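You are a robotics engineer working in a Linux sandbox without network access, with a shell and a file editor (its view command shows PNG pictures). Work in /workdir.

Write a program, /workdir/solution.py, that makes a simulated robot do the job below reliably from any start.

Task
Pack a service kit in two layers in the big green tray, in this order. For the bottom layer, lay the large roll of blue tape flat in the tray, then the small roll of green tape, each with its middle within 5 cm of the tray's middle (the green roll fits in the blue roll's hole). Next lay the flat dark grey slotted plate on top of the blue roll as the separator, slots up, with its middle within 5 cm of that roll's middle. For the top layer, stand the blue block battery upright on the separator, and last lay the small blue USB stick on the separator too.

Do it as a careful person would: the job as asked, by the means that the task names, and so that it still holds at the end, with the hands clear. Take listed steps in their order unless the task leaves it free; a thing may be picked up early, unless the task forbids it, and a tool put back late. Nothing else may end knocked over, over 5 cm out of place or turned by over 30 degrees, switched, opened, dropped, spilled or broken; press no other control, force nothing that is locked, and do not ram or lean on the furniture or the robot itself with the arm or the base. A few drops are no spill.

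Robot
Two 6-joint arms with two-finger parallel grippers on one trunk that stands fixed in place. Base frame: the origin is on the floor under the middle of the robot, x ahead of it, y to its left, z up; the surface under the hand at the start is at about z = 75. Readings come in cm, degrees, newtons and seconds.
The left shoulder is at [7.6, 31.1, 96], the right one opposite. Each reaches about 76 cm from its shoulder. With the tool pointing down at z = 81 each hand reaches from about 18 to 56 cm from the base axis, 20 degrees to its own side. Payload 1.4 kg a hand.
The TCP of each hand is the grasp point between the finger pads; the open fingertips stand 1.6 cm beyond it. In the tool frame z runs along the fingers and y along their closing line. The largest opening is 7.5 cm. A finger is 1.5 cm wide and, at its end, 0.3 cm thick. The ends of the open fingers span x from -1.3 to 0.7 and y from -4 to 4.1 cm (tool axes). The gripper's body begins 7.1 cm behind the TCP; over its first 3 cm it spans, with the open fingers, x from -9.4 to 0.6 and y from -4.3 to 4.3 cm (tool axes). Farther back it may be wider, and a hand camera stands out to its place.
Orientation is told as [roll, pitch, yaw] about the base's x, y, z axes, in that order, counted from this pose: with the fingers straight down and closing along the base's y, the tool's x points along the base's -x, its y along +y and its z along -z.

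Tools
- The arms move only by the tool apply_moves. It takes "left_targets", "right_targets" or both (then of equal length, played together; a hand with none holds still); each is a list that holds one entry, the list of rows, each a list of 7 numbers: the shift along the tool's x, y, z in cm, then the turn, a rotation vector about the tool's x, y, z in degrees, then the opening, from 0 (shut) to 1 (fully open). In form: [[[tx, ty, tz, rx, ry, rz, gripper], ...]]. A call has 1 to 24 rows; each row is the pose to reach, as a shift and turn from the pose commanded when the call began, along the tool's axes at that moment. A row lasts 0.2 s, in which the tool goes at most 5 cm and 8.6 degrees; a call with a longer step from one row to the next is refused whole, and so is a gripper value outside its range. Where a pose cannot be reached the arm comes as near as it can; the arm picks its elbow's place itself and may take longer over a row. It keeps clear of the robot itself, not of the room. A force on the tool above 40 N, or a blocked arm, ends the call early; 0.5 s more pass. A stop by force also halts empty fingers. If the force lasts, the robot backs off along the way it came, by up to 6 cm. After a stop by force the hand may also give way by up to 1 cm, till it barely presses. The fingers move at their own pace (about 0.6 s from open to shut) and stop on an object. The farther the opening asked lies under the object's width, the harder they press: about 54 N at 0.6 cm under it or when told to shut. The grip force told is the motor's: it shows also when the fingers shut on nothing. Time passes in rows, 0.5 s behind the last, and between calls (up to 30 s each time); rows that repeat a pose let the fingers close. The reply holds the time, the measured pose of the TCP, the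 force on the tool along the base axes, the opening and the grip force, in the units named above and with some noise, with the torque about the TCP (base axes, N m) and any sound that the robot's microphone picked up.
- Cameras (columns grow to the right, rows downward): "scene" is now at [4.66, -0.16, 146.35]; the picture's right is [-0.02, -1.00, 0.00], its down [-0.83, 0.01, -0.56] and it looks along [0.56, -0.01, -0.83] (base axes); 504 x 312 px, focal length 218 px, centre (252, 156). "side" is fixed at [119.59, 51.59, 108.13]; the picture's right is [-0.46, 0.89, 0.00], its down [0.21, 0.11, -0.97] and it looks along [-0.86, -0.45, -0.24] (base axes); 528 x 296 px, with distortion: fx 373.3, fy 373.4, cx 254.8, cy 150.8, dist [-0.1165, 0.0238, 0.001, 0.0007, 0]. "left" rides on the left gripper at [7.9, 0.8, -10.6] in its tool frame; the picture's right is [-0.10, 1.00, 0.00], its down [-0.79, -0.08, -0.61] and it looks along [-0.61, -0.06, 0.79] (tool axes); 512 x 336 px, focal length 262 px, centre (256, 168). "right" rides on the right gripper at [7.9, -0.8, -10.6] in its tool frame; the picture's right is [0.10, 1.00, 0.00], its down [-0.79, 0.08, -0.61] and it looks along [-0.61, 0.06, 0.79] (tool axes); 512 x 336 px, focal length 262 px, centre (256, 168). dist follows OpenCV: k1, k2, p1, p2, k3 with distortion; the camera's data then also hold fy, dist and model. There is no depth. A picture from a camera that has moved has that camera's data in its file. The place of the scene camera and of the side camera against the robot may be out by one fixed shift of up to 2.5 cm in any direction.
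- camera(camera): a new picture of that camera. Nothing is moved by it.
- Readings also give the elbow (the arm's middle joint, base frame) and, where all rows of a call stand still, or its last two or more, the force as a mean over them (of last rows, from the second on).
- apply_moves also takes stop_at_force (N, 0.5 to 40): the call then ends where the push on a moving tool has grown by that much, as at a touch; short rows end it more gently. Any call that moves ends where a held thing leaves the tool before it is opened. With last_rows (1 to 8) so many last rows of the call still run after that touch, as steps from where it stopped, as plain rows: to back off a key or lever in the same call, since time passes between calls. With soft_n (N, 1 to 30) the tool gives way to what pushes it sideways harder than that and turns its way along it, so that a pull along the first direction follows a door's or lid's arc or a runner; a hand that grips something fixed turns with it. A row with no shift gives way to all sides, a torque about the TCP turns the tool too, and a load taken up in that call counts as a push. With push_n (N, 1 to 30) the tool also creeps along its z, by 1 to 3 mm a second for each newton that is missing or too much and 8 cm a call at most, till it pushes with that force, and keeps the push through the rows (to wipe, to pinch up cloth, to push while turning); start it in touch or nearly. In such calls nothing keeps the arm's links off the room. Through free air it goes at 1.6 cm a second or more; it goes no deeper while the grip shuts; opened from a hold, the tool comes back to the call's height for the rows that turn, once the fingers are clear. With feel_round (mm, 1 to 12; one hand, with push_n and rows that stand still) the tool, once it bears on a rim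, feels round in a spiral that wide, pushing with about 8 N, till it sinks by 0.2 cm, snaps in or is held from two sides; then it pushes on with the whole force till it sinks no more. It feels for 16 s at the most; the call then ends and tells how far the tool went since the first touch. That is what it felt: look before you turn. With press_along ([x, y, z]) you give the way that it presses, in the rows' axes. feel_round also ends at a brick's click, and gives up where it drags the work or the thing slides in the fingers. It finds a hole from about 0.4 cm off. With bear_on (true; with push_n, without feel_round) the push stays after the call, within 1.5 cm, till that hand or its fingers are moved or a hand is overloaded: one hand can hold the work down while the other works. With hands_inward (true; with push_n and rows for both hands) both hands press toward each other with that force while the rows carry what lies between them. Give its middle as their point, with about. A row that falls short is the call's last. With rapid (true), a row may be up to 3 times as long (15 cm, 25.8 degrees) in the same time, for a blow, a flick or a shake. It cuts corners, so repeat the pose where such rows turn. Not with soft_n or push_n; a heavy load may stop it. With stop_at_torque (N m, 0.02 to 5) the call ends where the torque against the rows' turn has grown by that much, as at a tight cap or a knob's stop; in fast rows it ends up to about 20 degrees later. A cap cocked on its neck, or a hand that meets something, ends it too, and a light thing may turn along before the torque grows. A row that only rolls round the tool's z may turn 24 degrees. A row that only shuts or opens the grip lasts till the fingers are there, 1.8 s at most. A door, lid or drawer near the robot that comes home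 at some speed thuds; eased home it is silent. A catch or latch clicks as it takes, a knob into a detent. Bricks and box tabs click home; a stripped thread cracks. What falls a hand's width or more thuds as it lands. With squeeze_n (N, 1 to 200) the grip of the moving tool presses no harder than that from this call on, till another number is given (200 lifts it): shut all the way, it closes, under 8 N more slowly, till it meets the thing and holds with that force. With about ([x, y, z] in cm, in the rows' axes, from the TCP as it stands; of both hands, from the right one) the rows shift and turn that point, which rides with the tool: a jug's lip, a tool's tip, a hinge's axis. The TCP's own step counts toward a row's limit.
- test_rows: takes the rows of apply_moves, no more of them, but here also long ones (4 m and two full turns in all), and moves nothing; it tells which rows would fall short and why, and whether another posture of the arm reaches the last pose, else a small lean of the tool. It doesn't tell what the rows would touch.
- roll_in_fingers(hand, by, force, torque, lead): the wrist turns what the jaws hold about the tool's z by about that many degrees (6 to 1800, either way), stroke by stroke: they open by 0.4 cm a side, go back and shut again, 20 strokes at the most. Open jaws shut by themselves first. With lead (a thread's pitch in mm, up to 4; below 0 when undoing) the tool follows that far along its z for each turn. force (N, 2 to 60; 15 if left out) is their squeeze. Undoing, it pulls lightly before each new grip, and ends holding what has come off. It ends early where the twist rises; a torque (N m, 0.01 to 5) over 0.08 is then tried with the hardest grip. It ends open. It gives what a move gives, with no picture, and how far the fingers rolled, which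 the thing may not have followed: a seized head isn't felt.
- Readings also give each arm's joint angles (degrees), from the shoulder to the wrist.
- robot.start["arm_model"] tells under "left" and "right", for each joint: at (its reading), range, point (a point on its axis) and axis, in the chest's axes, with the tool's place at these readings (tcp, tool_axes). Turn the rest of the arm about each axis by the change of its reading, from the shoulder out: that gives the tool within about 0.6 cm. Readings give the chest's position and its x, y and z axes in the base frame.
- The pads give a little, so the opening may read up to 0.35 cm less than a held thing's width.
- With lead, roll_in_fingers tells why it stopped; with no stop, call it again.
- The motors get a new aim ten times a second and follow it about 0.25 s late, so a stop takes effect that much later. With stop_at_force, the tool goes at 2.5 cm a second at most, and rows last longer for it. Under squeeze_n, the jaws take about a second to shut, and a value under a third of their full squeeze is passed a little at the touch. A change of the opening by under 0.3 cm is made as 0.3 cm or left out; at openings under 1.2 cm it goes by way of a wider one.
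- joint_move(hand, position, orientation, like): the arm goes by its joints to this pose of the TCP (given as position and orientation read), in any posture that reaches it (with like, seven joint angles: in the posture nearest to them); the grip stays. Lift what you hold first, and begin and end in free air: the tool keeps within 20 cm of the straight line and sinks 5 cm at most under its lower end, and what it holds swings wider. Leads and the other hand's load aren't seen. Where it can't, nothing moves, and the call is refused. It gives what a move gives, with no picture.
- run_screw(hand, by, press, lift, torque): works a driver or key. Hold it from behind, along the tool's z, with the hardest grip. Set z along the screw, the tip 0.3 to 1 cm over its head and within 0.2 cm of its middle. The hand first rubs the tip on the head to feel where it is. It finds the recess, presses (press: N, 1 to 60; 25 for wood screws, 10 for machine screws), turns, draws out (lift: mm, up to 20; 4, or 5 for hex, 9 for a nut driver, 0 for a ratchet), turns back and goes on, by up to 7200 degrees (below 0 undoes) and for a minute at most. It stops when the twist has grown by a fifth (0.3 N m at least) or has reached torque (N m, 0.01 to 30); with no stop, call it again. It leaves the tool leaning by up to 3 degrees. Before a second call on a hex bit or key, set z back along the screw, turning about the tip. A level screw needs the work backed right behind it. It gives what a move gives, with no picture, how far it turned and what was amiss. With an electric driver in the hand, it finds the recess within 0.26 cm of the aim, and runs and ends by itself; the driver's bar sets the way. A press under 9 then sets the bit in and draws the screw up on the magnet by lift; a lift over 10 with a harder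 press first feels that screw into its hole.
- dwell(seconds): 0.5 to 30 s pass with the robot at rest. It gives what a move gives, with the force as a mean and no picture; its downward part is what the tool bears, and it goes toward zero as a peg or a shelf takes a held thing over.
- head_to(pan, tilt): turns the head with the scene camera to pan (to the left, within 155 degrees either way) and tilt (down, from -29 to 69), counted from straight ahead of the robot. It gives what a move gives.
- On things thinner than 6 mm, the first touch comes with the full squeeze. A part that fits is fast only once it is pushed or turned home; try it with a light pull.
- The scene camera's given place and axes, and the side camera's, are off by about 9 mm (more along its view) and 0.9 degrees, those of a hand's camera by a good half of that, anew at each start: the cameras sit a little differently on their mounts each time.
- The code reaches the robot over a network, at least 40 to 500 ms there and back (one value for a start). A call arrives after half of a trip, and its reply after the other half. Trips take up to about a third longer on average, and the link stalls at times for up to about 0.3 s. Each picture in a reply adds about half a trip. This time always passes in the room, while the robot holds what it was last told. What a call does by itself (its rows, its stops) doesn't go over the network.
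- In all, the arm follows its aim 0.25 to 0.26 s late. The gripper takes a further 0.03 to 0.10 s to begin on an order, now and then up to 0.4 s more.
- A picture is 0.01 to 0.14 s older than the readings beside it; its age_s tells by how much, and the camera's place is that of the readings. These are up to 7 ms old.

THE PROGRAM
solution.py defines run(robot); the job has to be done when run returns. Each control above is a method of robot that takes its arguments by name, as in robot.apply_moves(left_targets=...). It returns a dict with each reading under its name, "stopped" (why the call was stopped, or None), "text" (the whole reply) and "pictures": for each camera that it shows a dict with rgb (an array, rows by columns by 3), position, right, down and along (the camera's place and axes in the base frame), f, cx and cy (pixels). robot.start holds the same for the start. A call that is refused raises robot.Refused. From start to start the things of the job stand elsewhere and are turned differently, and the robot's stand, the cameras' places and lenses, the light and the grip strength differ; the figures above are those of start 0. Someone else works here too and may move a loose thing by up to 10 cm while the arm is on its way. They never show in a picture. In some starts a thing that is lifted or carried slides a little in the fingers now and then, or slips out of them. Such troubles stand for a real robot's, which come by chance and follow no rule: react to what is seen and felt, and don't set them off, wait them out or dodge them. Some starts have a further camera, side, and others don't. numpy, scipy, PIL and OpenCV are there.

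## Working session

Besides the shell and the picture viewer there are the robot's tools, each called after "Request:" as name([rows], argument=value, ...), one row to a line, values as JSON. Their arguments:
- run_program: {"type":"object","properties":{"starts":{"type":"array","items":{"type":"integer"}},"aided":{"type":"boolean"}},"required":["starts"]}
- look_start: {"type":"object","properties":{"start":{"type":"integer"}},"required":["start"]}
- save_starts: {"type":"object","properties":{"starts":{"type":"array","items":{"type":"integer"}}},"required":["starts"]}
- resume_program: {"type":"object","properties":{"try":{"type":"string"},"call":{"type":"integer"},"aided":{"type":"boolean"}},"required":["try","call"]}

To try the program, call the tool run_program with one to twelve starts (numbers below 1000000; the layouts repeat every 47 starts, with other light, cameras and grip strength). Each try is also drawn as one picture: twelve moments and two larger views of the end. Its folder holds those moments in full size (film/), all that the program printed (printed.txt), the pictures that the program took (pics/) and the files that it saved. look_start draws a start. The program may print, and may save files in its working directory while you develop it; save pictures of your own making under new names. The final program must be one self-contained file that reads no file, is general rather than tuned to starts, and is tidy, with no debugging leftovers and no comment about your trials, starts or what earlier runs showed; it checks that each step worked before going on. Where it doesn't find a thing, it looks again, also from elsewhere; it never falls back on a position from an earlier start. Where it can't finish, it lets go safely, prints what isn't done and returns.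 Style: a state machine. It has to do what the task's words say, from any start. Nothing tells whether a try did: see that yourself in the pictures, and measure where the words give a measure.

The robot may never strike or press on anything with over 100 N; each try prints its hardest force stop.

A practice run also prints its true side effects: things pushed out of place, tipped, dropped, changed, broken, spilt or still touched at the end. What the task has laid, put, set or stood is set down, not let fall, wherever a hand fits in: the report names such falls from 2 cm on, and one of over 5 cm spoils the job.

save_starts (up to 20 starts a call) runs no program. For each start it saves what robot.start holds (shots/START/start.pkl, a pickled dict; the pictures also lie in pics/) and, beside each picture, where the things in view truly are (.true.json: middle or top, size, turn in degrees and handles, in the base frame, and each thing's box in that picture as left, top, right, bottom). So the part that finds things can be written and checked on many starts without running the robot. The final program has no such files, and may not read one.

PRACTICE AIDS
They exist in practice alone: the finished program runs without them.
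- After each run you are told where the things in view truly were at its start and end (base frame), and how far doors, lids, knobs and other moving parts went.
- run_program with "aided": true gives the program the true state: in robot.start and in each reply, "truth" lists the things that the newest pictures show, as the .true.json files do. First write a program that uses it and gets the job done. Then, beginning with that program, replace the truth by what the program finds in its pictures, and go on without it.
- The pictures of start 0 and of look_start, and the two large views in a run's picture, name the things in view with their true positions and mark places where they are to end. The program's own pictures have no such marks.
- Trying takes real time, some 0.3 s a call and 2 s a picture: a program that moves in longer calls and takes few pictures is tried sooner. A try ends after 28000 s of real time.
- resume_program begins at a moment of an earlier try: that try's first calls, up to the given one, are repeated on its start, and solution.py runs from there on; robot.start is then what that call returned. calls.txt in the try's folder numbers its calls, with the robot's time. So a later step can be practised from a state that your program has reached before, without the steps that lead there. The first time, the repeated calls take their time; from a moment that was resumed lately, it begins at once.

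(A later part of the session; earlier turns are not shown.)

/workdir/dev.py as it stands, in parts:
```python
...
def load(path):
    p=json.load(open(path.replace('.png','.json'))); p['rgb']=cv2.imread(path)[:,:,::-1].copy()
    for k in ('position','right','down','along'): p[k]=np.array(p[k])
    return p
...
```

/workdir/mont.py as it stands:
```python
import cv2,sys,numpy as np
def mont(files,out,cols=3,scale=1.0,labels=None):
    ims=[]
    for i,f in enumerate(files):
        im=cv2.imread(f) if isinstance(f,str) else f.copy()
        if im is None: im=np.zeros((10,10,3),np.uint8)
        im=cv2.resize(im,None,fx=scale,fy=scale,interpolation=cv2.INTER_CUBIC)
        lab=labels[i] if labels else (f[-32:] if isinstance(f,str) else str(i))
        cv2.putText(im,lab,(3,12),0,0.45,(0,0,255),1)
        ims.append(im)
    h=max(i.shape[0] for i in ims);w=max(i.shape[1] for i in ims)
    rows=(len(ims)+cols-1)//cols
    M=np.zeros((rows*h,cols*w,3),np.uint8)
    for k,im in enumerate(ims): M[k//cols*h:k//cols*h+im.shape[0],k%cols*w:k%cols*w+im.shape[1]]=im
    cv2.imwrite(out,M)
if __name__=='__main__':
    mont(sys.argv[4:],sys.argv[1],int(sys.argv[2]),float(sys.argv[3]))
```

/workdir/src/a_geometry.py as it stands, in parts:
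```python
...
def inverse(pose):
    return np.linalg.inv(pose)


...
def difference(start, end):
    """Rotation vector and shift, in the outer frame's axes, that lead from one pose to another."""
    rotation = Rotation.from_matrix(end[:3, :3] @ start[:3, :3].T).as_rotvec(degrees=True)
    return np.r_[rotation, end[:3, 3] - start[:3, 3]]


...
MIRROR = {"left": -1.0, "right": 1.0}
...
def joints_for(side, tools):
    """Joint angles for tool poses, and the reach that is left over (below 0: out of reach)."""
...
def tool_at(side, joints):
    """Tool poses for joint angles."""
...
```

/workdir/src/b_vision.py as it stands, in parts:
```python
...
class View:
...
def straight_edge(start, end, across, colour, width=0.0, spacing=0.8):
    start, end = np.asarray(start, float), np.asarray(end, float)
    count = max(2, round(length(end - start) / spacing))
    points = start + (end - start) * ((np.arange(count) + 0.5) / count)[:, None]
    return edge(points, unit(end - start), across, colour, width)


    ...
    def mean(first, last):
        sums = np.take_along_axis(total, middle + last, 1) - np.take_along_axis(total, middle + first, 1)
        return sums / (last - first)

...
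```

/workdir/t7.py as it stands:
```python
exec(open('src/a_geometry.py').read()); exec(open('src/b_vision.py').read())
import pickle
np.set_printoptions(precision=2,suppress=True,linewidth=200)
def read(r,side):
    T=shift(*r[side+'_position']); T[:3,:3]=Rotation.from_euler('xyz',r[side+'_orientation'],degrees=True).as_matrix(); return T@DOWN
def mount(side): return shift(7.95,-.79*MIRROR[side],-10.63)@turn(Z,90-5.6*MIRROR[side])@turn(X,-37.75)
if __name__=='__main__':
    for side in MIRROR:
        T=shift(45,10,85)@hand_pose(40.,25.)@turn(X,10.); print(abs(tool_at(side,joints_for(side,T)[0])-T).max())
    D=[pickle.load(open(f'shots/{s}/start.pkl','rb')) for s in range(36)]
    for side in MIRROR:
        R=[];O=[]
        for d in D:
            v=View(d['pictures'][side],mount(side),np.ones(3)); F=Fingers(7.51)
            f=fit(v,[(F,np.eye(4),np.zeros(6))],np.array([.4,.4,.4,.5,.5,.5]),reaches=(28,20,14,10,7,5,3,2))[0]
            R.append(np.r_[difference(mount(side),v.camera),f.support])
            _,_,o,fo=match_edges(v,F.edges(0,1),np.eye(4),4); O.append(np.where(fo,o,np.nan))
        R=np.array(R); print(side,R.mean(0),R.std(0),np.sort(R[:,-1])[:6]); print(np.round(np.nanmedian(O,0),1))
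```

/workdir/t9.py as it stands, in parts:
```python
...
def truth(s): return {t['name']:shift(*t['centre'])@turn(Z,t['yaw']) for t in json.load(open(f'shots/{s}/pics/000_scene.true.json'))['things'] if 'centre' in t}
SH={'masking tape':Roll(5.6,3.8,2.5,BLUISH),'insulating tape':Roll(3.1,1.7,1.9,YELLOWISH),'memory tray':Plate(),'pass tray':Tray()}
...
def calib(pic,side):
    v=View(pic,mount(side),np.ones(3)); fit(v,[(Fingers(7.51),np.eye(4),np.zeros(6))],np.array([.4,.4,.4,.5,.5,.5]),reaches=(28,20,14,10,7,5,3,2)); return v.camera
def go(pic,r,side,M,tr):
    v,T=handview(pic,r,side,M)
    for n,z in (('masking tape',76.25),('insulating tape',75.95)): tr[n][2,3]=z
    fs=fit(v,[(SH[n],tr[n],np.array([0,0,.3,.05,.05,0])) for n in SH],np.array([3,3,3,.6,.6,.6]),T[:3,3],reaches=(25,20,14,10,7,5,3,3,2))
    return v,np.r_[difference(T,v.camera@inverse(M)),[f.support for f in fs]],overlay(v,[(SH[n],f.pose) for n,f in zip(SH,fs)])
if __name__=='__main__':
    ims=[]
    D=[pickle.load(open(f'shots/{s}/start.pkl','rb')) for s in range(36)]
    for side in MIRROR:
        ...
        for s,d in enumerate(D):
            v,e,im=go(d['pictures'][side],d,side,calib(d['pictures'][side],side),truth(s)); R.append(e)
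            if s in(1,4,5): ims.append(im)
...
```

Request:
run_program(starts=[1,3,4,5,6,7,11,22], aided=true)

```text
start 1: the program ran to its end; ended at 50 s after 39 calls; force stops 0; side effects: none; picture: runs/004_start1/film.png
truly, at the start (base frame, cm): masking tape middle [54.4, 27.2, 76.2], turned 92.0 degrees; pass crate top [48.5, -1.9, 75.4], turned -95.0 degrees; insulating tape middle [40.3, 29.0, 75.9], turned 29.0 degrees; memory tray middle [38.4, -44.3, 75.5], turned -177.0 degrees; block battery middle [63.2, -35.1, 77.4], turned -131.0 degrees; usb stick middle [69.3, -27.9, 75.4], turned -118.0 degrees; pass tray middle [48.5, -1.9, 78.5], turned -95.0 degrees; bench brush middle [60.0, -43.0, 76.7], turned -90.0 degrees
truly, at the end (base frame, cm): masking tape middle [54.4, 27.2, 76.2], turned 92.0 degrees; pass crate top [48.5, -1.9, 75.4], turned -95.0 degrees; insulating tape middle [40.3, 29.0, 75.9], turned 29.0 degrees; memory tray middle [38.4, -44.3, 75.5], turned -177.0 degrees; block battery middle [63.2, -35.1, 77.4], turned -131.0 degrees; usb stick middle [69.3, -27.9, 75.4], turned -118.0 degrees; pass tray middle [48.5, -1.9, 78.5], turned -95.0 degrees; flux cleaner wick pot middle [79.0, -30.0, 79.9], turned 180.0 degrees; bench brush middle [60.0, -43.0, 76.7], turned -90.0 degrees
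.45 -0.73  0.3   0.04  0.21  0.61] [0.5, 0.2, 2.0] None []
left 11.5 [47.56 27.6  89.13] err [ 0.31  0.28  0.16  0.04  0.08 -0.1 ] [1.2, 0.0, 0.9] None []
left 12.6 [47.56 27.6  92.13] err [ 0.28  1.39 -0.06 -0.3  -0.02 -1.22] [1.1, -0.2, -1.5] None []
left 14.9 [38.61 26.26 90.3 ] err [-0.53 -0.85 -0.53  0.32 -0.22  0.43] [3.8, 0.1, 0.1] None []
left 15.9 [38.61 26.26 87.3 ] err [-0.44 -0.9  -0.13  0.06 -0.06  0.55] [-4.8, 0.2, 1.4] None []
left 17.0 [38.61 26.26 90.3 ] err [-0.17  1.63  0.16 -0.42  0.   -0.86] [-1.4, -0.6, -2.1] None []
left 19.0 [ 26.  42. 100.] err [ 0.49 -0.1   0.4  -0.08  0.04  0.07] [1.2, -0.5, -1.5] None []
unreachable [ 35.29 -10.63 106.43]
right 22.0 [ 35.29 -10.63 103.43] err [ 0.69 -0.5   0.08 -0.27  0.06  0.21] [-5.0, -2.9, -5.2] None []
unreachable [ 35.29 -10.63 106.43]
right 25.4 [ 34.34 -51.67  91.31] err [-1.01  0.45 -0.11 -0.03 -0.15  0.53] [1.9, -0.3, 1.1] None []
right 26.4 [ 34.34 -51.67  88.31] err [-0.1  -0.6  -0.24  0.11 -0.06  0.29] [2.2, 0.0, 1.1] None []
right 27.5 [ 34.34 -51.67  91.31] err [ 1.1   1.16  0.33 -0.22  0.27 -0.88] [3.1, -1.6, -1.2] None []
right 32.1 [ 38.11 -41.6   88.9 ] err [-0.46 -1.36  0.02  0.2  -0.32  0.71] [0.5, -1.3, 0.0] None []
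right 33.1 [ 38.11 -41.6   85.9 ] err [-0.01  0.1   0.01  0.01 -0.09 -0.02] [0.3, -1.1, 1.0] None []
right 34.1 [ 38.11 -41.6   88.9 ] err [ 0.56  1.37  0.02 -0.37  0.19 -0.98] [-1.1, -0.7, -1.4] None []
right 37.1 [ 52.14 -34.11  96.21] err [-0.41 -1.27 -0.79  0.12  0.07  0.96] [-7.6, -0.3, -3.7] None []
right 38.1 [ 52.14 -34.11  93.21] err [-0.33  0.63  0.19 -0.03 -0.09 -0.28] [-7.3, 0.8, -1.4] None []
right 39.2 [ 52.14 -34.11  96.21] err [-0.12 -0.29  0.17 -0.06  0.01 -0.14] [-3.5, 0.2, -2.3] None []
right 41.1 [ 57.4  -39.14  90.14] err [-0.17 -0.24  0.09  0.24  0.06  0.37] [7.6, 0.5, 1.8] None []
right 42.1 [ 57.4  -39.14  87.14] err [ 0.08  1.03  0.03 -0.06  0.07 -0.65] [11.3, -1.8, 1.6] None []
right 43.2 [ 57.4  -39.14  90.14] err [-0.06 -0.41 -0.01 -0.04  0.04  0.26] [-3.1, 1.4, -1.7] None []
unreachable [ 61.17 -28.17  89.14]
right 45.0 [ 61.17 -28.17  86.14] err [ 0.59 -0.78  0.31  0.13 -0.05  0.79] [-10.6, 0.4, -0.7] None []
unreachable [ 61.17 -28.17  89.14]
right 47.5 [50.6  -3.87 95.23] err [-0.47  1.35 -0.24 -0.05  0.09 -1.14] [3.7, 2.1, -1.0] None []
right 48.5 [50.6  -3.87 92.23] err [-0.02  0.22  0.08 -0.05  0.05 -0.07] [4.8, 2.2, 2.1] None []
right 49.5 [50.6  -3.87 95.23] err [ 0.58 -0.82 -0.02  0.02 -0.03  0.32] [-2.3, -2.0, -1.1] None []

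start 3: the program ran to its end; ended at 57 s after 41 calls; force stops 0; side effects: none; picture: runs/004_start3/film.png
truly, at the start (base frame, cm): masking tape middle [63.8, 45.2, 76.2], turned -76.0 degrees; pass crate top [50.1, 4.7, 75.4], turned 12.0 degrees; insulating tape middle [43.4, 34.0, 75.9], turned 26.0 degrees; memory tray middle [39.9, -37.8, 75.5], turned -157.0 degrees; block battery middle [54.1, -35.0, 77.4], turned -93.0 degrees; usb stick middle [75.4, -32.1, 75.4], turned 87.0 degrees; pass tray middle [50.1, 4.7, 78.5], turned 12.0 degrees; bench brush middle [65.0, -38.0, 76.7], turned -90.0 degrees
truly, at the end (base frame, cm): masking tape middle [63.8, 45.2, 76.2], turned -76.0 degrees; pass crate top [50.1, 4.7, 75.4], turned 12.0 degrees; insulating tape middle [43.4, 34.0, 75.9], turned 26.0 degrees; memory tray middle [39.9, -37.8, 75.5], turned -157.0 degrees; block battery middle [54.1, -35.0, 77.4], turned -93.0 degrees; usb stick middle [75.4, -32.1, 75.4], turned 87.0 degrees; pass tray middle [50.1, 4.7, 78.5], turned 12.0 degrees; bench brush middle [65.0, -38.0, 76.7], turned -90.0 degrees
-1.38] [11.1, 3.7, 0.6] None []
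left 15.3 [54.8  42.83 93.01] err [ 0.43 -1.64 -0.03  0.1   0.06  1.11] [-8.0, -2.0, -3.5] None []
left 17.6 [42.09 31.05 90.3 ] err [-0.52  0.56 -0.31 -0.   -0.11 -0.33] [1.9, 1.4, 0.3] None []
left 18.6 [42.09 31.05 87.3 ] err [-0.08 -1.17  0.19  0.26 -0.    0.65] [0.4, 0.3, 1.7] None []
left 19.9 [42.09 31.05 90.3 ] err [-0.2   1.29  0.09 -0.42 -0.09 -0.96] [-4.1, -0.7, -1.6] None []
left 21.9 [ 26.  42. 100.] err [ 0.57 -0.51  0.3   0.45  0.09  0.27] [2.7, 0.6, 1.2] None []
right 25.2 [ 34.34  -7.7  107.31] err [ 0.39 -0.33  0.33 -0.31 -0.03  0.36] [-1.1, -1.8, -0.9] None []
right 26.2 [ 34.34  -7.7  104.31] err [-0.54  0.85  0.03  0.05  0.06 -0.52] [4.4, 3.3, 3.4] None []
right 27.5 [ 34.34  -7.7  107.31] err [ 0.66 -1.   -0.22 -0.18 -0.17  0.73] [-2.9, -1.6, -1.0] None []
right 30.7 [ 37.31 -45.81  91.31] err [-0.8   0.77 -0.42 -0.09 -0.   -0.17] [0.4, -1.7, 0.2] None []
right 31.8 [ 37.31 -45.81  88.31] err [-0.24 -0.74  0.05  0.09  0.01  0.49] [-1.6, 1.2, 1.3] None []
right 33.0 [ 37.31 -45.81  91.31] err [ 0.77  0.76  0.12 -0.16  0.17 -0.75] [-1.4, 1.1, -0.9] None []
right 37.7 [ 39.1 -35.2  88.9] err [-0.24 -0.91  0.26  0.14 -0.27  0.55] [-0.6, 0.2, 2.1] None []
right 38.7 [ 39.1 -35.2  85.9] err [-0.   -0.   -0.04  0.03 -0.09  0.04] [-3.9, 0.0, 1.3] None []
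right 40.0 [ 39.1 -35.2  88.9] err [ 0.48  1.51 -0.03 -0.32  0.2  -0.98] [-0.5, -0.7, -1.7] None []
unreachable [ 49.89 -34.56  93.8 ]
right 42.6 [ 49.89 -34.56  90.8 ] err [-0.47 -1.56 -0.47  0.25 -0.1   1.15] [-3.7, 1.0, -1.2] None []
unreachable [ 49.89 -34.56  93.8 ]
right 44.9 [ 48.24 -38.96  90.14] err [-0.1   1.5   0.3  -0.04  0.16 -0.76] [3.7, -0.2, -0.7] None []
right 45.9 [ 48.24 -38.96  87.14] err [ 0.15 -0.38  0.1   0.08 -0.02  0.26] [4.6, -1.2, 0.4] None []
right 47.2 [ 48.24 -38.96  90.14] err [ 0.31  0.21  0.17 -0.25  0.07 -0.74] [0.5, 0.7, -1.9] None []
right 49.0 [ 60.02 -31.63  91.17] err [-0.28 -0.79  0.18 -0.1  -0.05  1.35] [-3.7, -0.5, -0.2] None []
right 50.4 [ 60.02 -31.63  88.17] err [-0.1  -0.5  -0.22  0.26 -0.2   0.17] [-0.6, -0.8, -0.4] None []
right 51.6 [ 60.02 -31.63  91.17] err [-0.06  0.8  -0.12 -0.11  0.02 -0.95] [-2.8, -0.4, -2.2] None []
right 54.3 [48.87 -0.71 96.27] err [-0.04  0.21 -0.1   0.26  0.16 -0.31] [4.3, 2.2, 0.2] None []
right 55.3 [48.87 -0.71 93.27] err [-0.15  0.38 -0.1  -0.08 -0.1   0.27] [5.9, 3.9, 2.0] None []
right 56.6 [48.87 -0.71 96.27] err [ 0.14 -0.51 -0.05  0.    0.02 -0.07] [-0.3, -0.6, -1.0] None []

start 4: the program ran to its end; ended at 53 s after 39 calls; force stops 0; side effects: none; picture: runs/004_start4/film.png
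truly, at the start (base frame, cm): masking tape middle [60.9, 39.4, 76.2], turned 88.0 degrees; pass crate top [51.0, 12.0, 75.4], turned 177.0 degrees; insulating tape middle [44.9, 48.3, 75.9], turned 2.0 degrees; memory tray middle [43.7, -30.5, 75.5], turned 163.0 degrees; block battery middle [63.8, -9.7, 77.4], turned -35.0 degrees; usb stick middle [74.5, -9.9, 75.4], turned 97.0 degrees; pass tray middle [51.0, 12.0, 78.5], turned 177.0 degrees
truly, at the end (base frame, cm): masking tape middle [60.9, 39.4, 76.2], turned 88.0 degrees; pass crate top [51.0, 12.0, 75.4], turned 177.0 degrees; insulating tape middle [44.9, 48.3, 75.9], turned 2.0 degrees; memory tray middle [43.7, -30.5, 75.5], turned 163.0 degrees; block battery middle [63.8, -9.7, 77.4], turned -35.0 degrees; usb stick middle [74.5, -9.9, 75.4], turned 97.0 degrees; pass tray middle [51.0, 12.0, 78.5], turned 177.0 degrees; flux cleaner wick pot middle [79.0, -20.0, 79.9], turned 180.0 degrees; bench brush middle [60.0, -33.0, 76.7], turned -90.0 degrees
truly, parts that move: parts scale tare button slides from 0 (shut) to 2 (open) mm: -0 at the start, -0 to -0 on the way, -0 at the end
0.33  0.45 -0.35  0.16  0.5 ] [1.6, -0.5, 2.2] None []
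left 12.1 [54.15 38.24 89.13] err [ 0.11 -0.08  0.3   0.25  0.22 -0.27] [-7.7, -2.0, -0.7] None []
left 13.3 [54.15 38.24 92.13] err [-0.02  0.1   0.18  0.1   0.05  0.24] [-4.1, -1.1, 0.4] None []
left 16.2 [44.63 45.09 90.3 ] err [-0.51  0.95 -1.2  -0.02 -0.27 -0.68] [6.0, 3.0, 0.8] None []
left 17.2 [44.63 45.09 87.3 ] err [-0.03 -0.3   0.01  0.09 -0.11  0.09] [7.6, 3.1, 0.3] None []
left 18.4 [44.63 45.09 90.3 ] err [-0.36  0.53  0.2  -0.18 -0.13 -0.48] [-0.3, 0.3, -3.1] None []
left 20.9 [ 26.  42. 100.] err [ 0.82 -1.05  0.4   0.41  0.12  0.53] [3.4, 0.2, 1.7] None []
right 24.3 [ 32.59  -5.18 108.24] err [ 0.34 -0.64  0.11  0.39  0.33  0.37] [-3.5, -2.6, -4.8] None []
right 25.4 [ 32.59  -5.18 105.24] err [-0.82  0.74 -0.06  0.06  0.01 -0.44] [3.8, 3.7, 2.1] None []
right 26.6 [ 32.59  -5.18 108.24] err [ 0.89 -0.95  0.07 -0.1  -0.11  0.52] [-3.1, -1.5, -3.1] None []
right 29.6 [ 42.86 -38.87  91.31] err [-0.74 -0.31 -0.24 -0.19 -0.28  0.34] [-0.2, 0.5, 1.6] None []
right 30.6 [ 42.86 -38.87  88.31] err [-0.06  0.39 -0.14 -0.21 -0.04 -0.17] [-2.6, 1.0, 1.3] None []
right 31.9 [ 42.86 -38.87  91.31] err [ 0.39  1.8  -0.15 -0.45  0.08 -1.16] [0.8, -0.5, -2.9] None []
right 36.5 [ 42.37 -28.13  88.9 ] err [ 0.58 -1.63  0.46  0.35 -0.09  0.94] [1.3, -1.0, 1.3] None []
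right 37.5 [ 42.37 -28.13  85.9 ] err [-0.35 -0.2  -0.04  0.14 -0.06  0.03] [-7.1, 0.9, -0.6] None []
right 38.8 [ 42.37 -28.13  88.9 ] err [-0.3   1.55 -0.03 -0.34  0.06 -1.08] [1.4, -0.1, -1.3] None []
unreachable [ 53.33 -13.38  96.21]
right 41.8 [ 53.33 -13.38  93.21] err [ 0.02 -0.95 -0.43 -0.03 -0.07  1.07] [-9.4, -3.5, -5.8] None []
unreachable [ 53.33 -13.38  96.21]
right 44.0 [ 58.71 -18.29  91.13] err [-0.42  0.67  0.31 -0.08  0.25 -0.72] [-10.5, -1.3, -4.8] None []
right 45.1 [ 58.71 -18.29  88.13] err [ 0.03  0.83  0.18 -0.12  0.12 -0.32] [13.3, 2.8, 2.1] None []
right 46.3 [ 58.71 -18.29  91.13] err [ 0.65 -2.67 -0.01  0.27  0.07  1.76] [-12.8, -1.6, -2.3] None []
right 48.3 [ 59.73 -14.23  91.17] err [-0.    1.25  0.14  0.27 -0.23 -0.98] [10.4, 1.8, 2.3] None []
right 49.4 [ 59.73 -14.23  88.17] err [-0.39  1.03 -0.2  -0.5  -0.12 -0.43] [6.3, 0.3, -0.5] None []
right 50.6 [ 59.73 -14.23  91.17] err [ 0.31 -1.37 -0.2   0.3   0.16  0.67] [-0.9, -0.7, -1.2] None []
unreachable [50.57  5.51 96.27]
right 52.6 [50.57  5.51 93.27] err [ 0.63 -0.65 -0.19  0.04 -0.13  0.52] [-2.5, -2.2, 0.0] None []
unreachable [50.57  5.51 96.27]

start 5: the program ran to its end; ended at 53 s after 39 calls; force stops 0; side effects: none; picture: runs/004_start5/film.png
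truly, at the start (base frame, cm): masking tape middle [57.9, 39.9, 76.2], turned -128.0 degrees; pass crate top [51.4, 10.5, 75.4], turned 178.0 degrees; insulating tape middle [37.9, 35.0, 75.9], turned 84.0 degrees; memory tray middle [41.4, -31.6, 75.5], turned 176.0 degrees; block battery middle [55.0, -28.3, 77.4], turned -157.0 degrees; usb stick middle [73.6, -16.6, 75.4], turned -21.0 degrees; pass tray middle [51.4, 10.5, 78.5], turned 178.0 degrees
truly, at the end (base frame, cm): masking tape middle [57.9, 39.9, 76.2], turned -128.0 degrees; pass crate top [51.4, 10.5, 75.4], turned 178.0 degrees; insulating tape middle [37.9, 35.0, 75.9], turned 84.0 degrees; memory tray middle [41.4, -31.6, 75.5], turned 176.0 degrees; block battery middle [55.0, -28.3, 77.4], turned -157.0 degrees; usb stick middle [73.6, -16.6, 75.4], turned -21.0 degrees; pass tray middle [51.4, 10.5, 78.5], turned 178.0 degrees; flux cleaner wick pot middle [84.0, -25.0, 79.9], turned 180.0 degrees
 [ 0.56 -0.3   0.19 -0.21 -0.09  0.64] [-8.3, -1.8, -1.5] None []
left 12.2 [51.17 38.62 89.13] err [ 0.38 -0.44  0.25  0.33  0.05  0.18] [2.0, 0.5, 1.4] None []
left 13.4 [51.17 38.62 92.13] err [-0.31  0.55 -0.13  0.03 -0.07 -0.56] [2.4, 0.0, 0.7] None []
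left 15.9 [36.74 31.99 90.3 ] err [-0.54  0.53 -0.41 -0.04  0.06 -0.05] [3.9, 0.7, 0.0] None []
left 16.9 [36.74 31.99 87.3 ] err [-0.08 -1.04  0.29  0.26 -0.    0.49] [3.0, 0.0, 1.3] None []
left 18.1 [36.74 31.99 90.3 ] err [-0.1   1.43  0.29 -0.41 -0.06 -0.94] [-4.3, -0.8, -2.8] None []
left 20.2 [ 26.  42. 100.] err [ 0.45 -0.01  0.1   0.19  0.05  0.19] [0.3, -0.5, -2.3] None []
unreachable [ 36.44  -2.85 107.31]
right 23.9 [ 36.44  -2.85 104.31] err [ 0.74 -0.68  0.39 -0.18  0.19  0.38] [5.1, 4.1, 5.3] None []
unreachable [ 36.44  -2.85 107.31]
right 27.5 [ 40.29 -39.94  91.31] err [-0.75  1.18 -0.34 -0.48 -0.32 -0.05] [6.2, -1.6, 0.7] None []
right 28.6 [ 40.29 -39.94  88.31] err [-0.36 -1.22  0.15  0.36 -0.09  0.66] [3.4, -0.8, 1.9] None []
right 29.8 [ 40.29 -39.94  91.31] err [ 0.34  1.03  0.07 -0.22  0.05 -0.68] [-3.3, 1.5, -1.8] None []
right 34.5 [ 40.15 -29.19  88.9 ] err [ 0.33 -0.85 -0.01  0.16 -0.08  0.66] [-0.4, -1.2, 2.1] None []
right 35.5 [ 40.15 -29.19  85.9 ] err [ 0.1  -0.4   0.19  0.02  0.1   0.08] [1.1, -0.3, 1.3] None []
right 36.8 [ 40.15 -29.19  88.9 ] err [ 0.11  1.75 -0.1  -0.42  0.11 -1.16] [0.7, 0.1, -2.2] None []
right 39.4 [ 48.9  -28.51  94.53] err [-0.35 -1.71 -0.63  0.14 -0.26  1.01] [-7.3, -0.1, -2.4] None []
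right 40.6 [ 48.9  -28.51  91.53] err [-0.3   0.09 -0.01  0.05  0.01  0.26] [0.9, -1.1, 0.9] None []
right 41.9 [ 48.9  -28.51  94.53] err [-0.09 -0.2   0.1   0.02 -0.01 -0.07] [-7.2, 0.3, -2.7] None []
right 43.9 [ 49.75 -33.03  90.14] err [ 0.04  1.65  0.11 -0.22  0.16 -0.79] [4.4, -0.5, 0.0] None []
right 45.0 [ 49.75 -33.03  87.14] err [ 0.2  -0.22 -0.19  0.18 -0.13  0.2 ] [5.9, -0.5, 1.3] None []
right 46.2 [ 49.75 -33.03  90.14] err [ 0.21  0.33  0.05 -0.24  0.05 -0.47] [1.3, 0.1, -0.7] None []
right 48.0 [ 58.51 -19.59  91.17] err [ 0.26 -1.27  0.59  0.02  0.21  1.29] [-10.9, -3.3, -3.3] None []
right 49.4 [ 58.51 -19.59  88.17] err [-0.01 -0.41  0.34 -0.07 -0.09  0.32] [1.3, 0.4, 2.2] None []
right 50.6 [ 58.51 -19.59  91.17] err [-0.23  0.26 -0.31 -0.08 -0.08 -0.45] [-6.6, -1.5, -0.9] None []
unreachable [50.76  4.28 96.27]
right 52.9 [50.76  4.28 93.27] err [-0.04  0.34 -0.65  0.31  0.3  -0.45] [10.0, 6.4, 3.1] None []
unreachable [50.76  4.28 96.27]

start 6: the program ran to its end; ended at 53 s after 39 calls; force stops 0; side effects: none; picture: runs/004_start6/film.png
truly, at the start (base frame, cm): masking tape middle [56.3, 32.7, 76.2], turned -84.0 degrees; pass crate top [37.0, 5.0, 75.4], turned -90.0 degrees; insulating tape middle [35.0, 31.2, 75.9], turned 114.0 degrees; memory tray middle [38.6, -32.2, 75.5], turned -130.0 degrees; block battery middle [54.6, -12.8, 77.4], turned 103.0 degrees; usb stick middle [67.9, -16.3, 75.4], turned 87.0 degrees; pass tray middle [37.0, 5.0, 78.5], turned -90.0 degrees; bench brush middle [55.0, -38.0, 76.7], turned -90.0 degrees
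truly, at the end (base frame, cm): masking tape middle [56.3, 32.7, 76.2], turned -84.0 degrees; pass crate top [37.0, 5.0, 75.4], turned -90.0 degrees; insulating tape middle [35.0, 31.2, 75.9], turned 114.0 degrees; memory tray middle [38.6, -32.2, 75.5], turned -130.0 degrees; block battery middle [54.6, -12.8, 77.4], turned 103.0 degrees; usb stick middle [67.9, -16.3, 75.4], turned 87.0 degrees; pass tray middle [37.0, 5.0, 78.5], turned -90.0 degrees
truly, parts that move: parts scale tare button slides from 0 (shut) to 2 (open) mm: -0 at the start, -0 to -0 on the way, -0 at the end
0.49  0.13  0.21 -0.22 -0.02  0.08] [-5.9, 0.3, -0.4] None []
left 12.3 [49.46 32.33 89.13] err [ 0.25 -0.89  0.26  0.52 -0.01  0.39] [1.7, 0.1, 1.5] None []
left 13.6 [49.46 32.33 92.13] err [-0.35  0.98 -0.02 -0.17 -0.03 -0.7 ] [-4.1, -0.6, -1.7] None []
left 16.1 [33.51 28.34 90.3 ] err [-0.13  0.18 -0.57  0.16  0.12  0.08] [2.7, -0.1, 0.1] None []
left 17.1 [33.51 28.34 87.3 ] err [-0.06 -0.98  0.03  0.21  0.1   0.61] [-0.2, 0.2, 1.8] None []
left 18.4 [33.51 28.34 90.3 ] err [-0.2   1.35  0.22 -0.39 -0.02 -0.8 ] [0.5, 0.8, -2.2] None []
left 20.2 [ 26.  42. 100.] err [ 0.17 -0.36  0.3  -0.13 -0.02 -0.08] [0.2, -0.2, -2.3] None []
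right 23.3 [ 26.5   -6.85 106.43] err [ 0.24 -0.34  0.51 -0.44  0.23  0.03] [-2.5, -3.2, -2.4] None []
right 24.3 [ 26.5   -6.85 103.43] err [-0.66  0.46 -0.08  0.14  0.03 -0.15] [2.3, 3.8, 3.7] None []
right 25.6 [ 26.5   -6.85 106.43] err [ 0.46 -0.54 -0.09 -0.08 -0.22  0.1 ] [-1.4, -2.0, -1.6] None []
right 28.6 [ 37.3  -40.52  91.31] err [-0.8  -0.56 -0.22  0.12 -0.11  0.37] [-0.9, 0.8, 0.8] None []
right 29.7 [ 37.3  -40.52  88.31] err [ 0.13  0.18 -0.19 -0.15  0.07  0.08] [1.1, 0.5, 0.6] None []
right 30.9 [ 37.3  -40.52  91.31] err [ 0.62  1.37  0.35 -0.33  0.01 -0.83] [0.2, 0.1, -2.9] None []
right 35.6 [ 37.4  -29.76  88.9 ] err [ 0.26 -1.21 -0.04  0.3  -0.08  0.63] [-2.1, -0.1, 0.1] None []
right 36.6 [ 37.4  -29.76  85.9 ] err [-0.01 -0.67 -0.04  0.25 -0.14  0.16] [0.6, -1.0, 0.9] None []
right 37.9 [ 37.4  -29.76  88.9 ] err [ 0.19  1.88 -0.03 -0.36  0.01 -0.82] [-0.8, -1.0, -2.4] None []
unreachable [ 48.85 -14.84  94.53]
right 40.9 [ 48.85 -14.84  91.53] err [-0.07 -1.3  -0.24  0.01  0.23  0.98] [-3.2, -0.7, 0.8] None []
unreachable [ 48.85 -14.84  94.53]
right 43.1 [ 51.01 -18.89  90.14] err [-1.1   1.09 -0.06  0.18  0.05 -0.88] [7.3, 1.9, 1.1] None []
right 44.2 [ 51.01 -18.89  87.14] err [ 0.1   0.16  0.18 -0.06  0.02 -0.02] [6.1, 1.1, -0.4] None []
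right 45.5 [ 51.01 -18.89  90.14] err [ 0.05  0.08  0.14 -0.17 -0.05 -0.38] [-0.5, 0.3, -2.3] None []
unreachable [ 59.96 -18.06  89.14]
right 47.5 [ 59.96 -18.06  86.14] err [ 0.79 -0.95  0.43  0.13  0.2   1.6 ] [-3.9, -0.6, 0.5] None []
unreachable [ 59.96 -18.06  89.14]
right 50.1 [40.69  0.83 95.23] err [-1.52  1.72 -0.23 -0.07 -0.39 -2.05] [-2.3, -3.3, -3.2] None []
right 51.2 [40.69  0.83 92.23] err [ 0.99 -1.39 -0.12  0.6   0.42  1.  ] [4.0, 3.6, 1.9] None []
right 52.6 [40.69  0.83 95.23] err [-0.27  0.16 -0.08 -0.12 -0.18 -0.42] [0.1, -1.1, -1.5] None []

start 7: the program ran to its end; ended at 50 s after 41 calls; force stops 0; side effects: none; picture: runs/004_start7/film.png
truly, at the start (base frame, cm): masking tape middle [52.0, 32.2, 76.2], turned -136.0 degrees; pass crate top [45.8, 0.6, 75.4], turned 179.0 degrees; insulating tape middle [33.2, 24.4, 75.9], turned -38.0 degrees; memory tray middle [38.4, -36.7, 75.5], turned 135.0 degrees; block battery middle [56.4, -23.0, 77.4], turned -100.0 degrees; usb stick middle [59.9, -22.6, 75.4], turned -88.0 degrees; pass tray middle [45.8, 0.6, 78.5], turned 179.0 degrees; bench brush middle [60.0, -43.0, 76.7], turned -90.0 degrees
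truly, at the end (base frame, cm): masking tape middle [52.0, 32.2, 76.2], turned -136.0 degrees; pass crate top [45.8, 0.6, 75.4], turned 179.0 degrees; insulating tape middle [33.2, 24.4, 75.9], turned -38.0 degrees; memory tray middle [38.4, -36.7, 75.5], turned 135.0 degrees; block battery middle [56.4, -23.0, 77.4], turned -100.0 degrees; usb stick middle [59.9, -22.6, 75.4], turned -88.0 degrees; pass tray middle [45.8, 0.6, 78.5], turned 179.0 degrees; flux cleaner wick pot middle [79.0, -30.0, 79.9], turned 180.0 degrees
, -0.1, 1.2] None []
left 12.3 [45.16 31.87 92.13] err [ 0.01  1.8  -0.02 -0.38 -0.03 -1.28] [1.3, -0.5, -1.6] None []
left 14.2 [31.06 21.99 90.3 ] err [-0.31 -0.66  0.33  0.4   0.08  0.56] [4.1, -0.7, 1.1] None []
left 15.2 [31.06 21.99 87.3 ] err [-0.21 -1.15  0.23  0.11 -0.14  0.37] [-0.3, 0.7, 2.5] None []
left 16.3 [31.06 21.99 90.3 ] err [ 0.35  1.29 -0.17 -0.42  0.01 -0.87] [0.5, 0.3, -2.3] None []
left 18.3 [ 26.  42. 100.] err [-0.1  -0.27  0.1   0.07  0.08  0.02] [4.0, 1.6, 0.5] None []
unreachable [ 33.25  -9.05 106.43]
right 21.2 [ 33.25  -9.05 103.43] err [ 0.49  0.    0.52 -0.59  0.19  0.21] [-2.5, -2.0, -1.8] None []
unreachable [ 33.25  -9.05 106.43]
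right 24.3 [ 35.98 -44.76  91.31] err [-0.66  0.91 -0.24 -0.14 -0.09 -0.04] [3.8, -1.5, 0.7] None []
right 25.3 [ 35.98 -44.76  88.31] err [-0.11 -1.08 -0.    0.29  0.02  0.64] [1.9, 0.5, 1.1] None []
right 26.4 [ 35.98 -44.76  91.31] err [ 0.97  1.12 -0.05 -0.38  0.18 -0.9 ] [-0.5, 0.9, -2.9] None []
right 30.9 [ 37.55 -34.12  88.9 ] err [-0.32 -0.95 -0.01  0.22 -0.26  0.64] [-0.8, -1.4, -0.1] None []
right 31.9 [ 37.55 -34.12  85.9 ] err [-0.1  -0.35  0.08  0.07  0.04  0.07] [-1.3, 0.6, 1.0] None []
right 33.0 [ 37.55 -34.12  88.9 ] err [ 0.32  1.58  0.09 -0.32  0.15 -0.9 ] [-0.1, -0.6, -2.2] None []
right 35.8 [ 50.36 -23.84  94.53] err [-0.16 -1.84 -0.75  0.21 -0.17  1.06] [-9.2, -2.7, -3.6] None []
right 37.0 [ 50.36 -23.84  91.53] err [-0.45  1.05  0.07 -0.14 -0.23 -0.5 ] [2.2, -0.1, 0.5] None []
right 38.0 [ 50.36 -23.84  94.53] err [ 0.01 -1.51  0.07  0.16 -0.07  0.88] [-5.7, -0.7, -1.0] None []
right 40.0 [ 51.66 -28.24  90.14] err [-0.29  1.92  0.42 -0.33  0.42 -1.19] [5.7, 0.0, -0.1] None []
right 41.2 [ 51.66 -28.24  87.14] err [ 0.15 -0.13 -0.01  0.12  0.02  0.18] [6.1, -0.2, 0.6] None []
right 42.2 [ 51.66 -28.24  90.14] err [ 0.19  0.21 -0.1  -0.22  0.   -0.57] [0.7, 0.1, -1.4] None []
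right 44.2 [ 51.84 -23.71  89.14] err [ 0.27  0.14  0.49  0.08 -0.23  0.27] [-1.6, -0.5, -0.9] None []
right 45.2 [ 51.84 -23.71  86.14] err [ 0.1  -1.4  -0.15  0.37  0.1   1.29] [0.4, -0.7, 1.7] None []
right 46.2 [ 51.84 -23.71  89.14] err [-0.28  0.67 -0.08 -0.36  0.03 -0.85] [-3.4, -1.1, -1.5] None []
right 48.2 [48.29 -2.01 95.23] err [ 0.46 -0.54 -0.25  0.23  0.08  0.57] [-5.9, -4.6, -2.0] None []
right 49.2 [48.29 -2.01 92.23] err [-0.39  0.58  0.11 -0.01 -0.07 -0.37] [4.2, 2.9, 1.2] None []
right 50.3 [48.29 -2.01 95.23] err [-0.41  0.45  0.07 -0.06 -0.09 -0.97] [-0.4, -1.0, -2.1] None []

start 11: the program ran to its end; ended at 58 s after 41 calls; force stops 0; side effects: none; picture: runs/004_start11/film.png
truly, at the start (base frame, cm): masking tape middle [55.1, 35.9, 76.2], turned 166.0 degrees; pass crate top [41.5, 5.8, 75.4], turned -96.0 degrees; insulating tape middle [39.7, 32.0, 75.9], turned -178.0 degrees; memory tray middle [31.9, -29.9, 75.5], turned 130.0 degrees; block battery middle [54.2, -20.0, 77.4], turned 164.0 degrees; usb stick middle [62.5, -19.0, 75.4], turned -152.0 degrees; pass tray middle [41.5, 5.8, 78.5], turned -96.0 degrees; bench brush middle [55.0, -38.0, 76.7], turned -90.0 degrees
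truly, at the end (base frame, cm): masking tape middle [55.1, 35.9, 76.2], turned 166.0 degrees; pass crate top [41.5, 5.8, 75.4], turned -96.0 degrees; insulating tape middle [39.7, 32.0, 75.9], turned -178.0 degrees; memory tray middle [31.9, -29.9, 75.5], turned 130.0 degrees; block battery middle [54.2, -20.0, 77.4], turned 164.0 degrees; usb stick middle [62.5, -19.0, 75.4], turned -152.0 degrees; pass tray middle [41.5, 5.8, 78.5], turned -96.0 degrees; flux cleaner wick pot middle [74.0, -25.0, 79.9], turned 180.0 degrees
7, -0.9, 2.2] None []
left 14.9 [48.3  35.08 92.13] err [-0.07  1.4   0.16 -0.29  0.11 -1.36] [-2.4, 0.2, -2.8] None []
left 17.4 [38.26 29.12 90.3 ] err [-0.09 -0.18  0.3   0.28  0.24  0.62] [4.4, 0.2, -0.5] None []
left 18.6 [38.26 29.12 87.3 ] err [-0.   -1.57 -0.1   0.24 -0.17  0.78] [-0.2, 0.1, 2.1] None []
left 19.9 [38.26 29.12 90.3 ] err [-0.09  1.16  0.1  -0.44 -0.08 -0.66] [-2.5, -0.1, -1.3] None []
left 21.9 [ 26.  42. 100.] err [ 0.09  0.04 -0.2   0.15 -0.04 -0.25] [0.5, 0.8, 0.0] None []
unreachable [ 30.35  -5.44 106.43]
right 25.3 [ 30.35  -5.44 103.43] err [ 0.56 -0.    0.23 -0.16 -0.04  0.38] [-4.0, -5.0, -3.9] None []
unreachable [ 30.35  -5.44 106.43]
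right 28.6 [ 31.2  -38.29  91.31] err [-0.76  0.46 -0.42  0.12  0.01  0.01] [3.4, -0.9, 0.6] None []
right 29.7 [ 31.2  -38.29  88.31] err [-0.15 -0.67  0.2   0.18  0.01  0.46] [0.6, 0.9, 1.7] None []
right 31.0 [ 31.2  -38.29  91.31] err [ 0.38  0.94  0.24 -0.31  0.12 -0.67] [0.1, -0.1, -3.4] None []
right 35.7 [ 30.53 -27.55  88.9 ] err [ 0.83 -1.02 -0.02  0.23  0.05  0.43] [-1.1, -0.5, 1.7] None []
right 36.8 [ 30.53 -27.55  85.9 ] err [-0.27  0.07  0.08  0.16 -0.04 -0.02] [-0.4, -0.9, 1.0] None []
right 38.1 [ 30.53 -27.55  88.9 ] err [-0.14  0.84 -0.12 -0.39 -0.03 -0.48] [-1.0, -0.4, -2.4] None []
right 40.8 [ 48.23 -21.24  94.53] err [ 0.   -1.02 -0.64  0.   -0.18  0.86] [-0.4, -0.9, 0.1] None []
right 42.0 [ 48.23 -21.24  91.53] err [-0.08 -0.12 -0.03  0.24 -0.07  0.13] [2.7, -1.0, 2.4] None []
right 43.3 [ 48.23 -21.24  94.53] err [-0.16  0.27  0.17 -0.07  0.03 -0.39] [-4.2, -0.7, -1.4] None []
right 45.5 [ 49.82 -25.55  90.14] err [-0.34  0.87  0.25 -0.15  0.2  -0.5 ] [0.7, 0.6, -1.4] None []
right 46.6 [ 49.82 -25.55  87.14] err [-0.03 -0.69  0.17  0.14  0.04  0.69] [6.5, 0.9, 2.0] None []
right 47.9 [ 49.82 -25.55  90.14] err [ 0.06  1.04 -0.02 -0.33 -0.05 -1.1 ] [-4.8, 0.7, -2.1] None []
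right 50.0 [ 54.52 -20.55  89.14] err [ 0.69 -1.09  0.06  0.24 -0.1   1.34] [2.2, -0.1, 1.4] None []
right 51.4 [ 54.52 -20.55  86.14] err [ 0.12 -0.59  0.18  0.31  0.06  0.41] [1.6, -0.5, 1.8] None []
right 52.8 [ 54.52 -20.55  89.14] err [-0.29  1.47 -0.12 -0.4  -0.03 -1.54] [-0.5, -1.3, -1.6] None []
right 55.1 [44.85  2.03 95.23] err [-0.48 -0.14  0.09 -0.05  0.07 -0.24] [-4.5, -3.7, -4.0] None []
right 56.2 [44.85  2.03 92.23] err [-0.27 -0.1  -0.12  0.1   0.03  0.23] [3.8, 4.5, 0.6] None []
right 57.5 [44.85  2.03 95.23] err [ 0.06 -0.21 -0.04  0.08 -0.08 -0.19] [-0.6, -0.4, -1.6] None []

start 22: the program ran to its end; ended at 58 s after 41 calls; force stops 0; side effects: none; picture: runs/004_start22/film.png
truly, at the start (base frame, cm): masking tape middle [54.8, 44.2, 76.2], turned 73.0 degrees; pass crate top [38.0, 11.3, 75.4], turned 96.0 degrees; insulating tape middle [28.2, 49.5, 75.9], turned 23.0 degrees; memory tray middle [32.3, -29.6, 75.5], turned 98.0 degrees; block battery middle [56.5, -13.1, 77.4], turned 44.0 degrees; usb stick middle [55.2, -24.5, 75.4], turned 29.0 degrees; pass tray middle [38.0, 11.3, 78.5], turned 96.0 degrees; bench brush middle [55.0, -33.0, 76.7], turned -90.0 degrees
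truly, at the end (base frame, cm): masking tape middle [54.8, 44.2, 76.2], turned 73.0 degrees; pass crate top [38.0, 11.3, 75.4], turned 96.0 degrees; insulating tape middle [28.2, 49.5, 75.9], turned 23.0 degrees; memory tray middle [32.3, -29.6, 75.5], turned 98.0 degrees; block battery middle [56.5, -13.1, 77.4], turned 44.0 degrees; usb stick middle [55.2, -24.5, 75.4], turned 29.0 degrees; pass tray middle [38.0, 11.3, 78.5], turned 96.0 degrees; flux cleaner wick pot middle [74.0, -20.0, 79.9], turned 180.0 degrees; bench brush middle [55.0, -33.0, 76.7], turned -90.0 degrees
truly, parts that move: parts scale tare button slides from 0 (shut) to 2 (open) mm: -0 at the start, -0 to -0 on the way, -0 at the end
 0.36] [0.8, 0.7, 2.4] None []
left 14.0 [48.22 42.29 92.13] err [-0.5   1.   -0.06 -0.23 -0.12 -0.8 ] [-3.3, -0.9, -1.5] None []
left 17.1 [28.83 46.34 90.3 ] err [-0.2  -0.04 -0.5   0.07  0.07  0.24] [2.6, 2.4, -0.3] None []
left 18.2 [28.83 46.34 87.3 ] err [ 0.45 -0.73 -0.4  -0.    0.08  0.41] [1.0, 1.1, 1.8] None []
left 19.5 [28.83 46.34 90.3 ] err [-0.88  0.84  0.3  -0.3  -0.28 -0.72] [-0.8, 0.2, -2.2] None []
left 22.4 [ 26.  42. 100.] err [ 0.13 -0.05  1.    0.15 -0.11  0.04] [3.4, 2.3, 1.5] None []
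unreachable [ 28.3   -1.22 106.43]
right 26.0 [ 28.3   -1.22 103.43] err [ 0.4  -0.31 -0.03 -0.05 -0.43  0.51] [-2.2, -3.3, -1.6] None []
unreachable [ 28.3   -1.22 106.43]
right 29.7 [ 31.69 -37.99  91.31] err [-0.78  0.35  0.    0.2   0.26 -0.17] [0.5, 0.8, -0.2] None []
right 30.8 [ 31.69 -37.99  88.31] err [-0.05 -0.67 -0.05  0.1  -0.1   0.14] [0.1, 0.5, 1.1] None []
right 32.1 [ 31.69 -37.99  91.31] err [ 0.48  1.03 -0.08 -0.35  0.   -0.67] [0.7, -0.4, -2.0] None []
right 36.8 [ 30.91 -27.27  88.9 ] err [ 0.21 -0.93  0.43  0.1   0.09  0.66] [2.4, -0.8, 0.6] None []
right 37.9 [ 30.91 -27.27  85.9 ] err [-0.07 -0.27 -0.07  0.1   0.07  0.07] [-0.9, -0.2, 1.3] None []
right 39.1 [ 30.91 -27.27  88.9 ] err [ 0.07  0.86 -0.17 -0.28 -0.04 -0.49] [-2.8, 0.6, -1.5] None []
right 42.0 [ 48.58 -15.75  95.33] err [ 0.03 -0.73 -0.24 -0.16 -0.36  0.92] [-7.1, -2.2, -2.2] None []
right 43.1 [ 48.58 -15.75  92.33] err [-0.16 -0.16 -0.04  0.43  0.11  0.13] [1.7, 0.2, 1.8] None []
right 44.3 [ 48.58 -15.75  95.33] err [-0.35  1.04 -0.   -0.28 -0.08 -0.97] [-1.6, -0.8, -2.2] None []
right 46.4 [ 52.81 -19.13  90.14] err [-0.09  0.05 -0.    0.18  0.48 -0.09] [4.0, 0.8, 1.3] None []
right 47.5 [ 52.81 -19.13  87.14] err [-0.09  0.05 -0.1  -0.18 -0.15 -0.08] [5.4, 1.9, 0.4] None []
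right 48.8 [ 52.81 -19.13  90.14] err [-0.1  -0.16  0.13  0.14 -0.08 -0.13] [0.2, 0.0, -1.7] None []
right 51.0 [ 47.12 -25.4   89.14] err [0.56 0.07 0.83 0.15 0.08 0.45] [1.4, 0.6, -1.1] None []
right 52.1 [ 47.12 -25.4   86.14] err [ 0.34 -1.37 -0.21  0.32 -0.02  0.78] [0.6, 0.9, 2.2] None []
right 53.4 [ 47.12 -25.4   89.14] err [-0.28  1.68 -0.21 -0.54 -0.06 -1.17] [-1.4, -1.0, -2.4] None []
right 56.0 [42.28  6.51 95.23] err [ 0.46 -1.09 -0.1   0.18  0.28  0.92] [-5.4, -4.5, -2.2] None []
right 57.1 [42.28  6.51 92.23] err [-0.54  0.02 -0.15  0.06  0.12 -0.22] [-5.6, -4.6, -2.6] None []
right 58.4 [42.28  6.51 95.23] err [-0.84  0.58 -0.17 -0.24 -0.33 -1.17] [-1.3, -0.5, -1.5] None []
```

```bash
cd /workdir; cat > t10.py <<'E'
from t9 import *
class Tray2(Tray):
    o=np.array([20.45,15.45]); zo=3.5; i=np.array([19.6,14.6]); zi=3.5
    def edges(self,eye,fine):
        P=[]
        for k,ax in ((0,X),(1,Y)):
            ot=(Y,X)[k]
            for sg in(-1,1):
                c=ax*sg*self.o[k]+Z*self.zo; h=ot*(self.o[1-k]-1.5)
                P.append(straight_edge(c-h,c+h,-sg*ax,GREENISH,spacing=1.2))
                if sg*eye[k]<self.i[k]-4:
                    c=ax*sg*self.i[k]+Z*self.zi
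                    P.append(straight_edge(c-h,c+h,sg*ax,BRIGHT,spacing=1.2))
        return np.vstack(P)
SH['pass tray']=Tray2()
def jac(side,T):
    q=joints_for(side,T)[0]; T0=tool_at(side,q); return np.array([difference(T0,t) for t in tool_at(side,q+.1*np.eye(6))]).T*10
if __name__=='__main__':
  A=[];B=[];ims=[]
  for s in (1,3,4,5,6,7,11,22):
    d=pickle.load(open(f'shots/{s}/start.pkl','rb')); M={k:calib(d['pictures'][k],k) for k in MIRROR}
    log=pickle.load(open(f'runs/004_start{s}/log.pkl','rb'))
    for side in MIRROR:
        J=[];Es=[]
        for cam,tag,pic,st in log+[(side,'start',d['pictures'][side],d)]:
            if cam!=side or tag in('battery','usb'): continue
            tr=truth(s); v,e,im=go(pic,st,cam,M[cam],tr); J.append(jac(side,read(st,side))); Es.append(e[:6])
            if s==5: print('  ',cam,tag,e)
            if tag=='tray':
                E=SH['pass tray'].edges((inverse(tr['pass tray'])@v.camera)[:3,3],1)
                if s in (3,6): ims.append(im)
        J=np.array(J);Es=np.array(Es); w=np.array([.3,.3,.5,.1,.1,.1]); x=np.linalg.lstsq((J/w[:,None]).reshape(-1,6),(Es/w).ravel(),rcond=None)[0]
        print(s,side,'dq',x,'rms before',np.sqrt((Es**2).mean(0)),'after',np.sqrt(((Es-J@x)**2).mean(0)))
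  mont(ims,'v/a.png',3)
E
python3 t10.py;  python3 mont.py v/b.png 3 1.25 runs/004_start{1,3,4,6,7,11}/pics/00[3-9]_scene.png
```

```text
1 left dq [-0.04 -4.13  4.96 -5.21  0.05 -0.58] rms before [1.71 4.48 0.54 0.27 0.53 0.25] after [0.44 0.4  0.12 0.4  0.47 0.36]
1 right dq [ 0.66  1.34 -1.55  2.26  1.51 -0.43] rms before [2.36 1.51 0.56 0.14 0.5  0.24] after [0.72 0.35 0.56 0.23 0.36 0.1 ]
3 left dq [0.18 0.05 0.08 0.43 0.49 0.31] rms before [0.68 0.58 0.27 0.21 0.17 0.12] after [0.41 0.24 0.29 0.17 0.09 0.08]
3 right dq [-0.7   0.59 -0.95  1.38 -1.15  1.57] rms before [1.14 1.49 2.17 0.23 0.23 0.15] after [0.22 0.57 0.32 0.22 0.14 0.14]
4 left dq [ 0.2  -0.83  1.43 -1.44 -0.06 -2.  ] rms before [0.5  1.05 2.12 0.15 0.21 0.23] after [0.48 0.43 0.7  0.11 0.19 0.13]
4 right dq [-0.37  1.77 -5.05  5.17 -1.14 -4.4 ] rms before [2.51 5.85 5.15 1.17 0.59 1.77] after [1.96 5.24 2.15 1.07 0.53 1.69]
   left tray [-2.63 -0.15  1.75 -0.5  -0.27  0.01  1.    0.    0.97  0.97]
   left blue [-2.71 -1.95  1.69 -0.01  0.12 -0.09  1.    0.    0.    1.  ]
   left green [-3.51 -1.94  2.12  0.11  0.41  0.22  0.98  0.96  0.    1.  ]
   left start [-1.98 -2.91  2.06  0.1   0.21 -0.28  1.    0.97  0.    1.  ]
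5 left dq [-1.51 -0.99  1.33 -1.44 -2.96  0.62] rms before [2.76 2.   1.91 0.26 0.27 0.18] after [0.5  0.34 0.11 0.28 0.35 0.14]
   right tray [-3.81  2.86 -0.1  -0.29 -0.34 -0.5   0.97  0.74  0.    0.86]
   right plate [ 2.08  4.04  0.39 -0.01  0.59 -0.27  0.02  0.    0.99  0.71]
   right plate [ 0.87  4.02  0.27 -0.08  0.17 -0.02  0.    0.    1.    0.  ]
   right tray [-2.21 10.39  1.11  0.28  1.65  1.81  0.05  0.12  0.    0.43]
   right start [-1.85  3.33  0.52  0.08 -1.16  0.03  0.41  0.    1.    1.  ]
5 right dq [ 0.24  2.06 -3.52  4.45 -0.41  0.56] rms before [2.36 5.65 0.59 0.19 0.96 0.85] after [1.17 3.49 0.76 0.62 1.   1.16]
6 left dq [-0.35 -0.84  1.08 -1.01 -0.54 -0.06] rms before [0.64 1.01 0.29 0.2  0.18 0.12] after [0.57 0.43 0.19 0.18 0.18 0.07]
6 right dq [ 0.04 -1.27  1.61 -2.24 -0.59  0.08] rms before [1.68 2.12 1.17 0.37 0.51 0.52] after [1.57 0.65 1.23 0.35 0.45 0.51]
7 left dq [ 0.29  1.98 -2.26  2.98  1.51  2.67] rms before [1.77 2.71 2.66 0.04 0.61 0.11] after [0.59 0.65 0.49 0.25 0.49 0.27]
7 right dq [-0.21  1.34 -1.45  1.25 -0.14  0.47] rms before [2.01 1.39 0.87 0.29 0.21 0.55] after [1.67 1.24 0.39 0.28 0.18 0.52]
11 left dq [-0.48  3.33 -4.    4.66 -0.23 -3.68] rms before [1.89 3.74 3.16 0.32 0.77 0.18] after [0.59 0.2  0.15 0.29 0.54 0.2 ]
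11 right dq [ 1.08 -1.76  3.14 -3.21  0.57  0.21] rms before [2.   3.08 1.14 0.6  0.74 0.89] after [2.59 1.79 0.78 0.43 0.7  0.73]
22 left dq [-0.02 -0.38  0.27 -0.7  -0.4   1.32] rms before [1.52 1.93 0.98 0.58 0.3  0.15] after [0.98 1.99 0.55 0.49 0.27 0.19]
22 right dq [ 0.05 -3.54  5.23 -3.13  0.54 -2.17] rms before [1.46 4.69 3.22 2.02 0.14 0.1 ] after [1.72 3.82 1.97 1.63 0.53 0.5 ]
```

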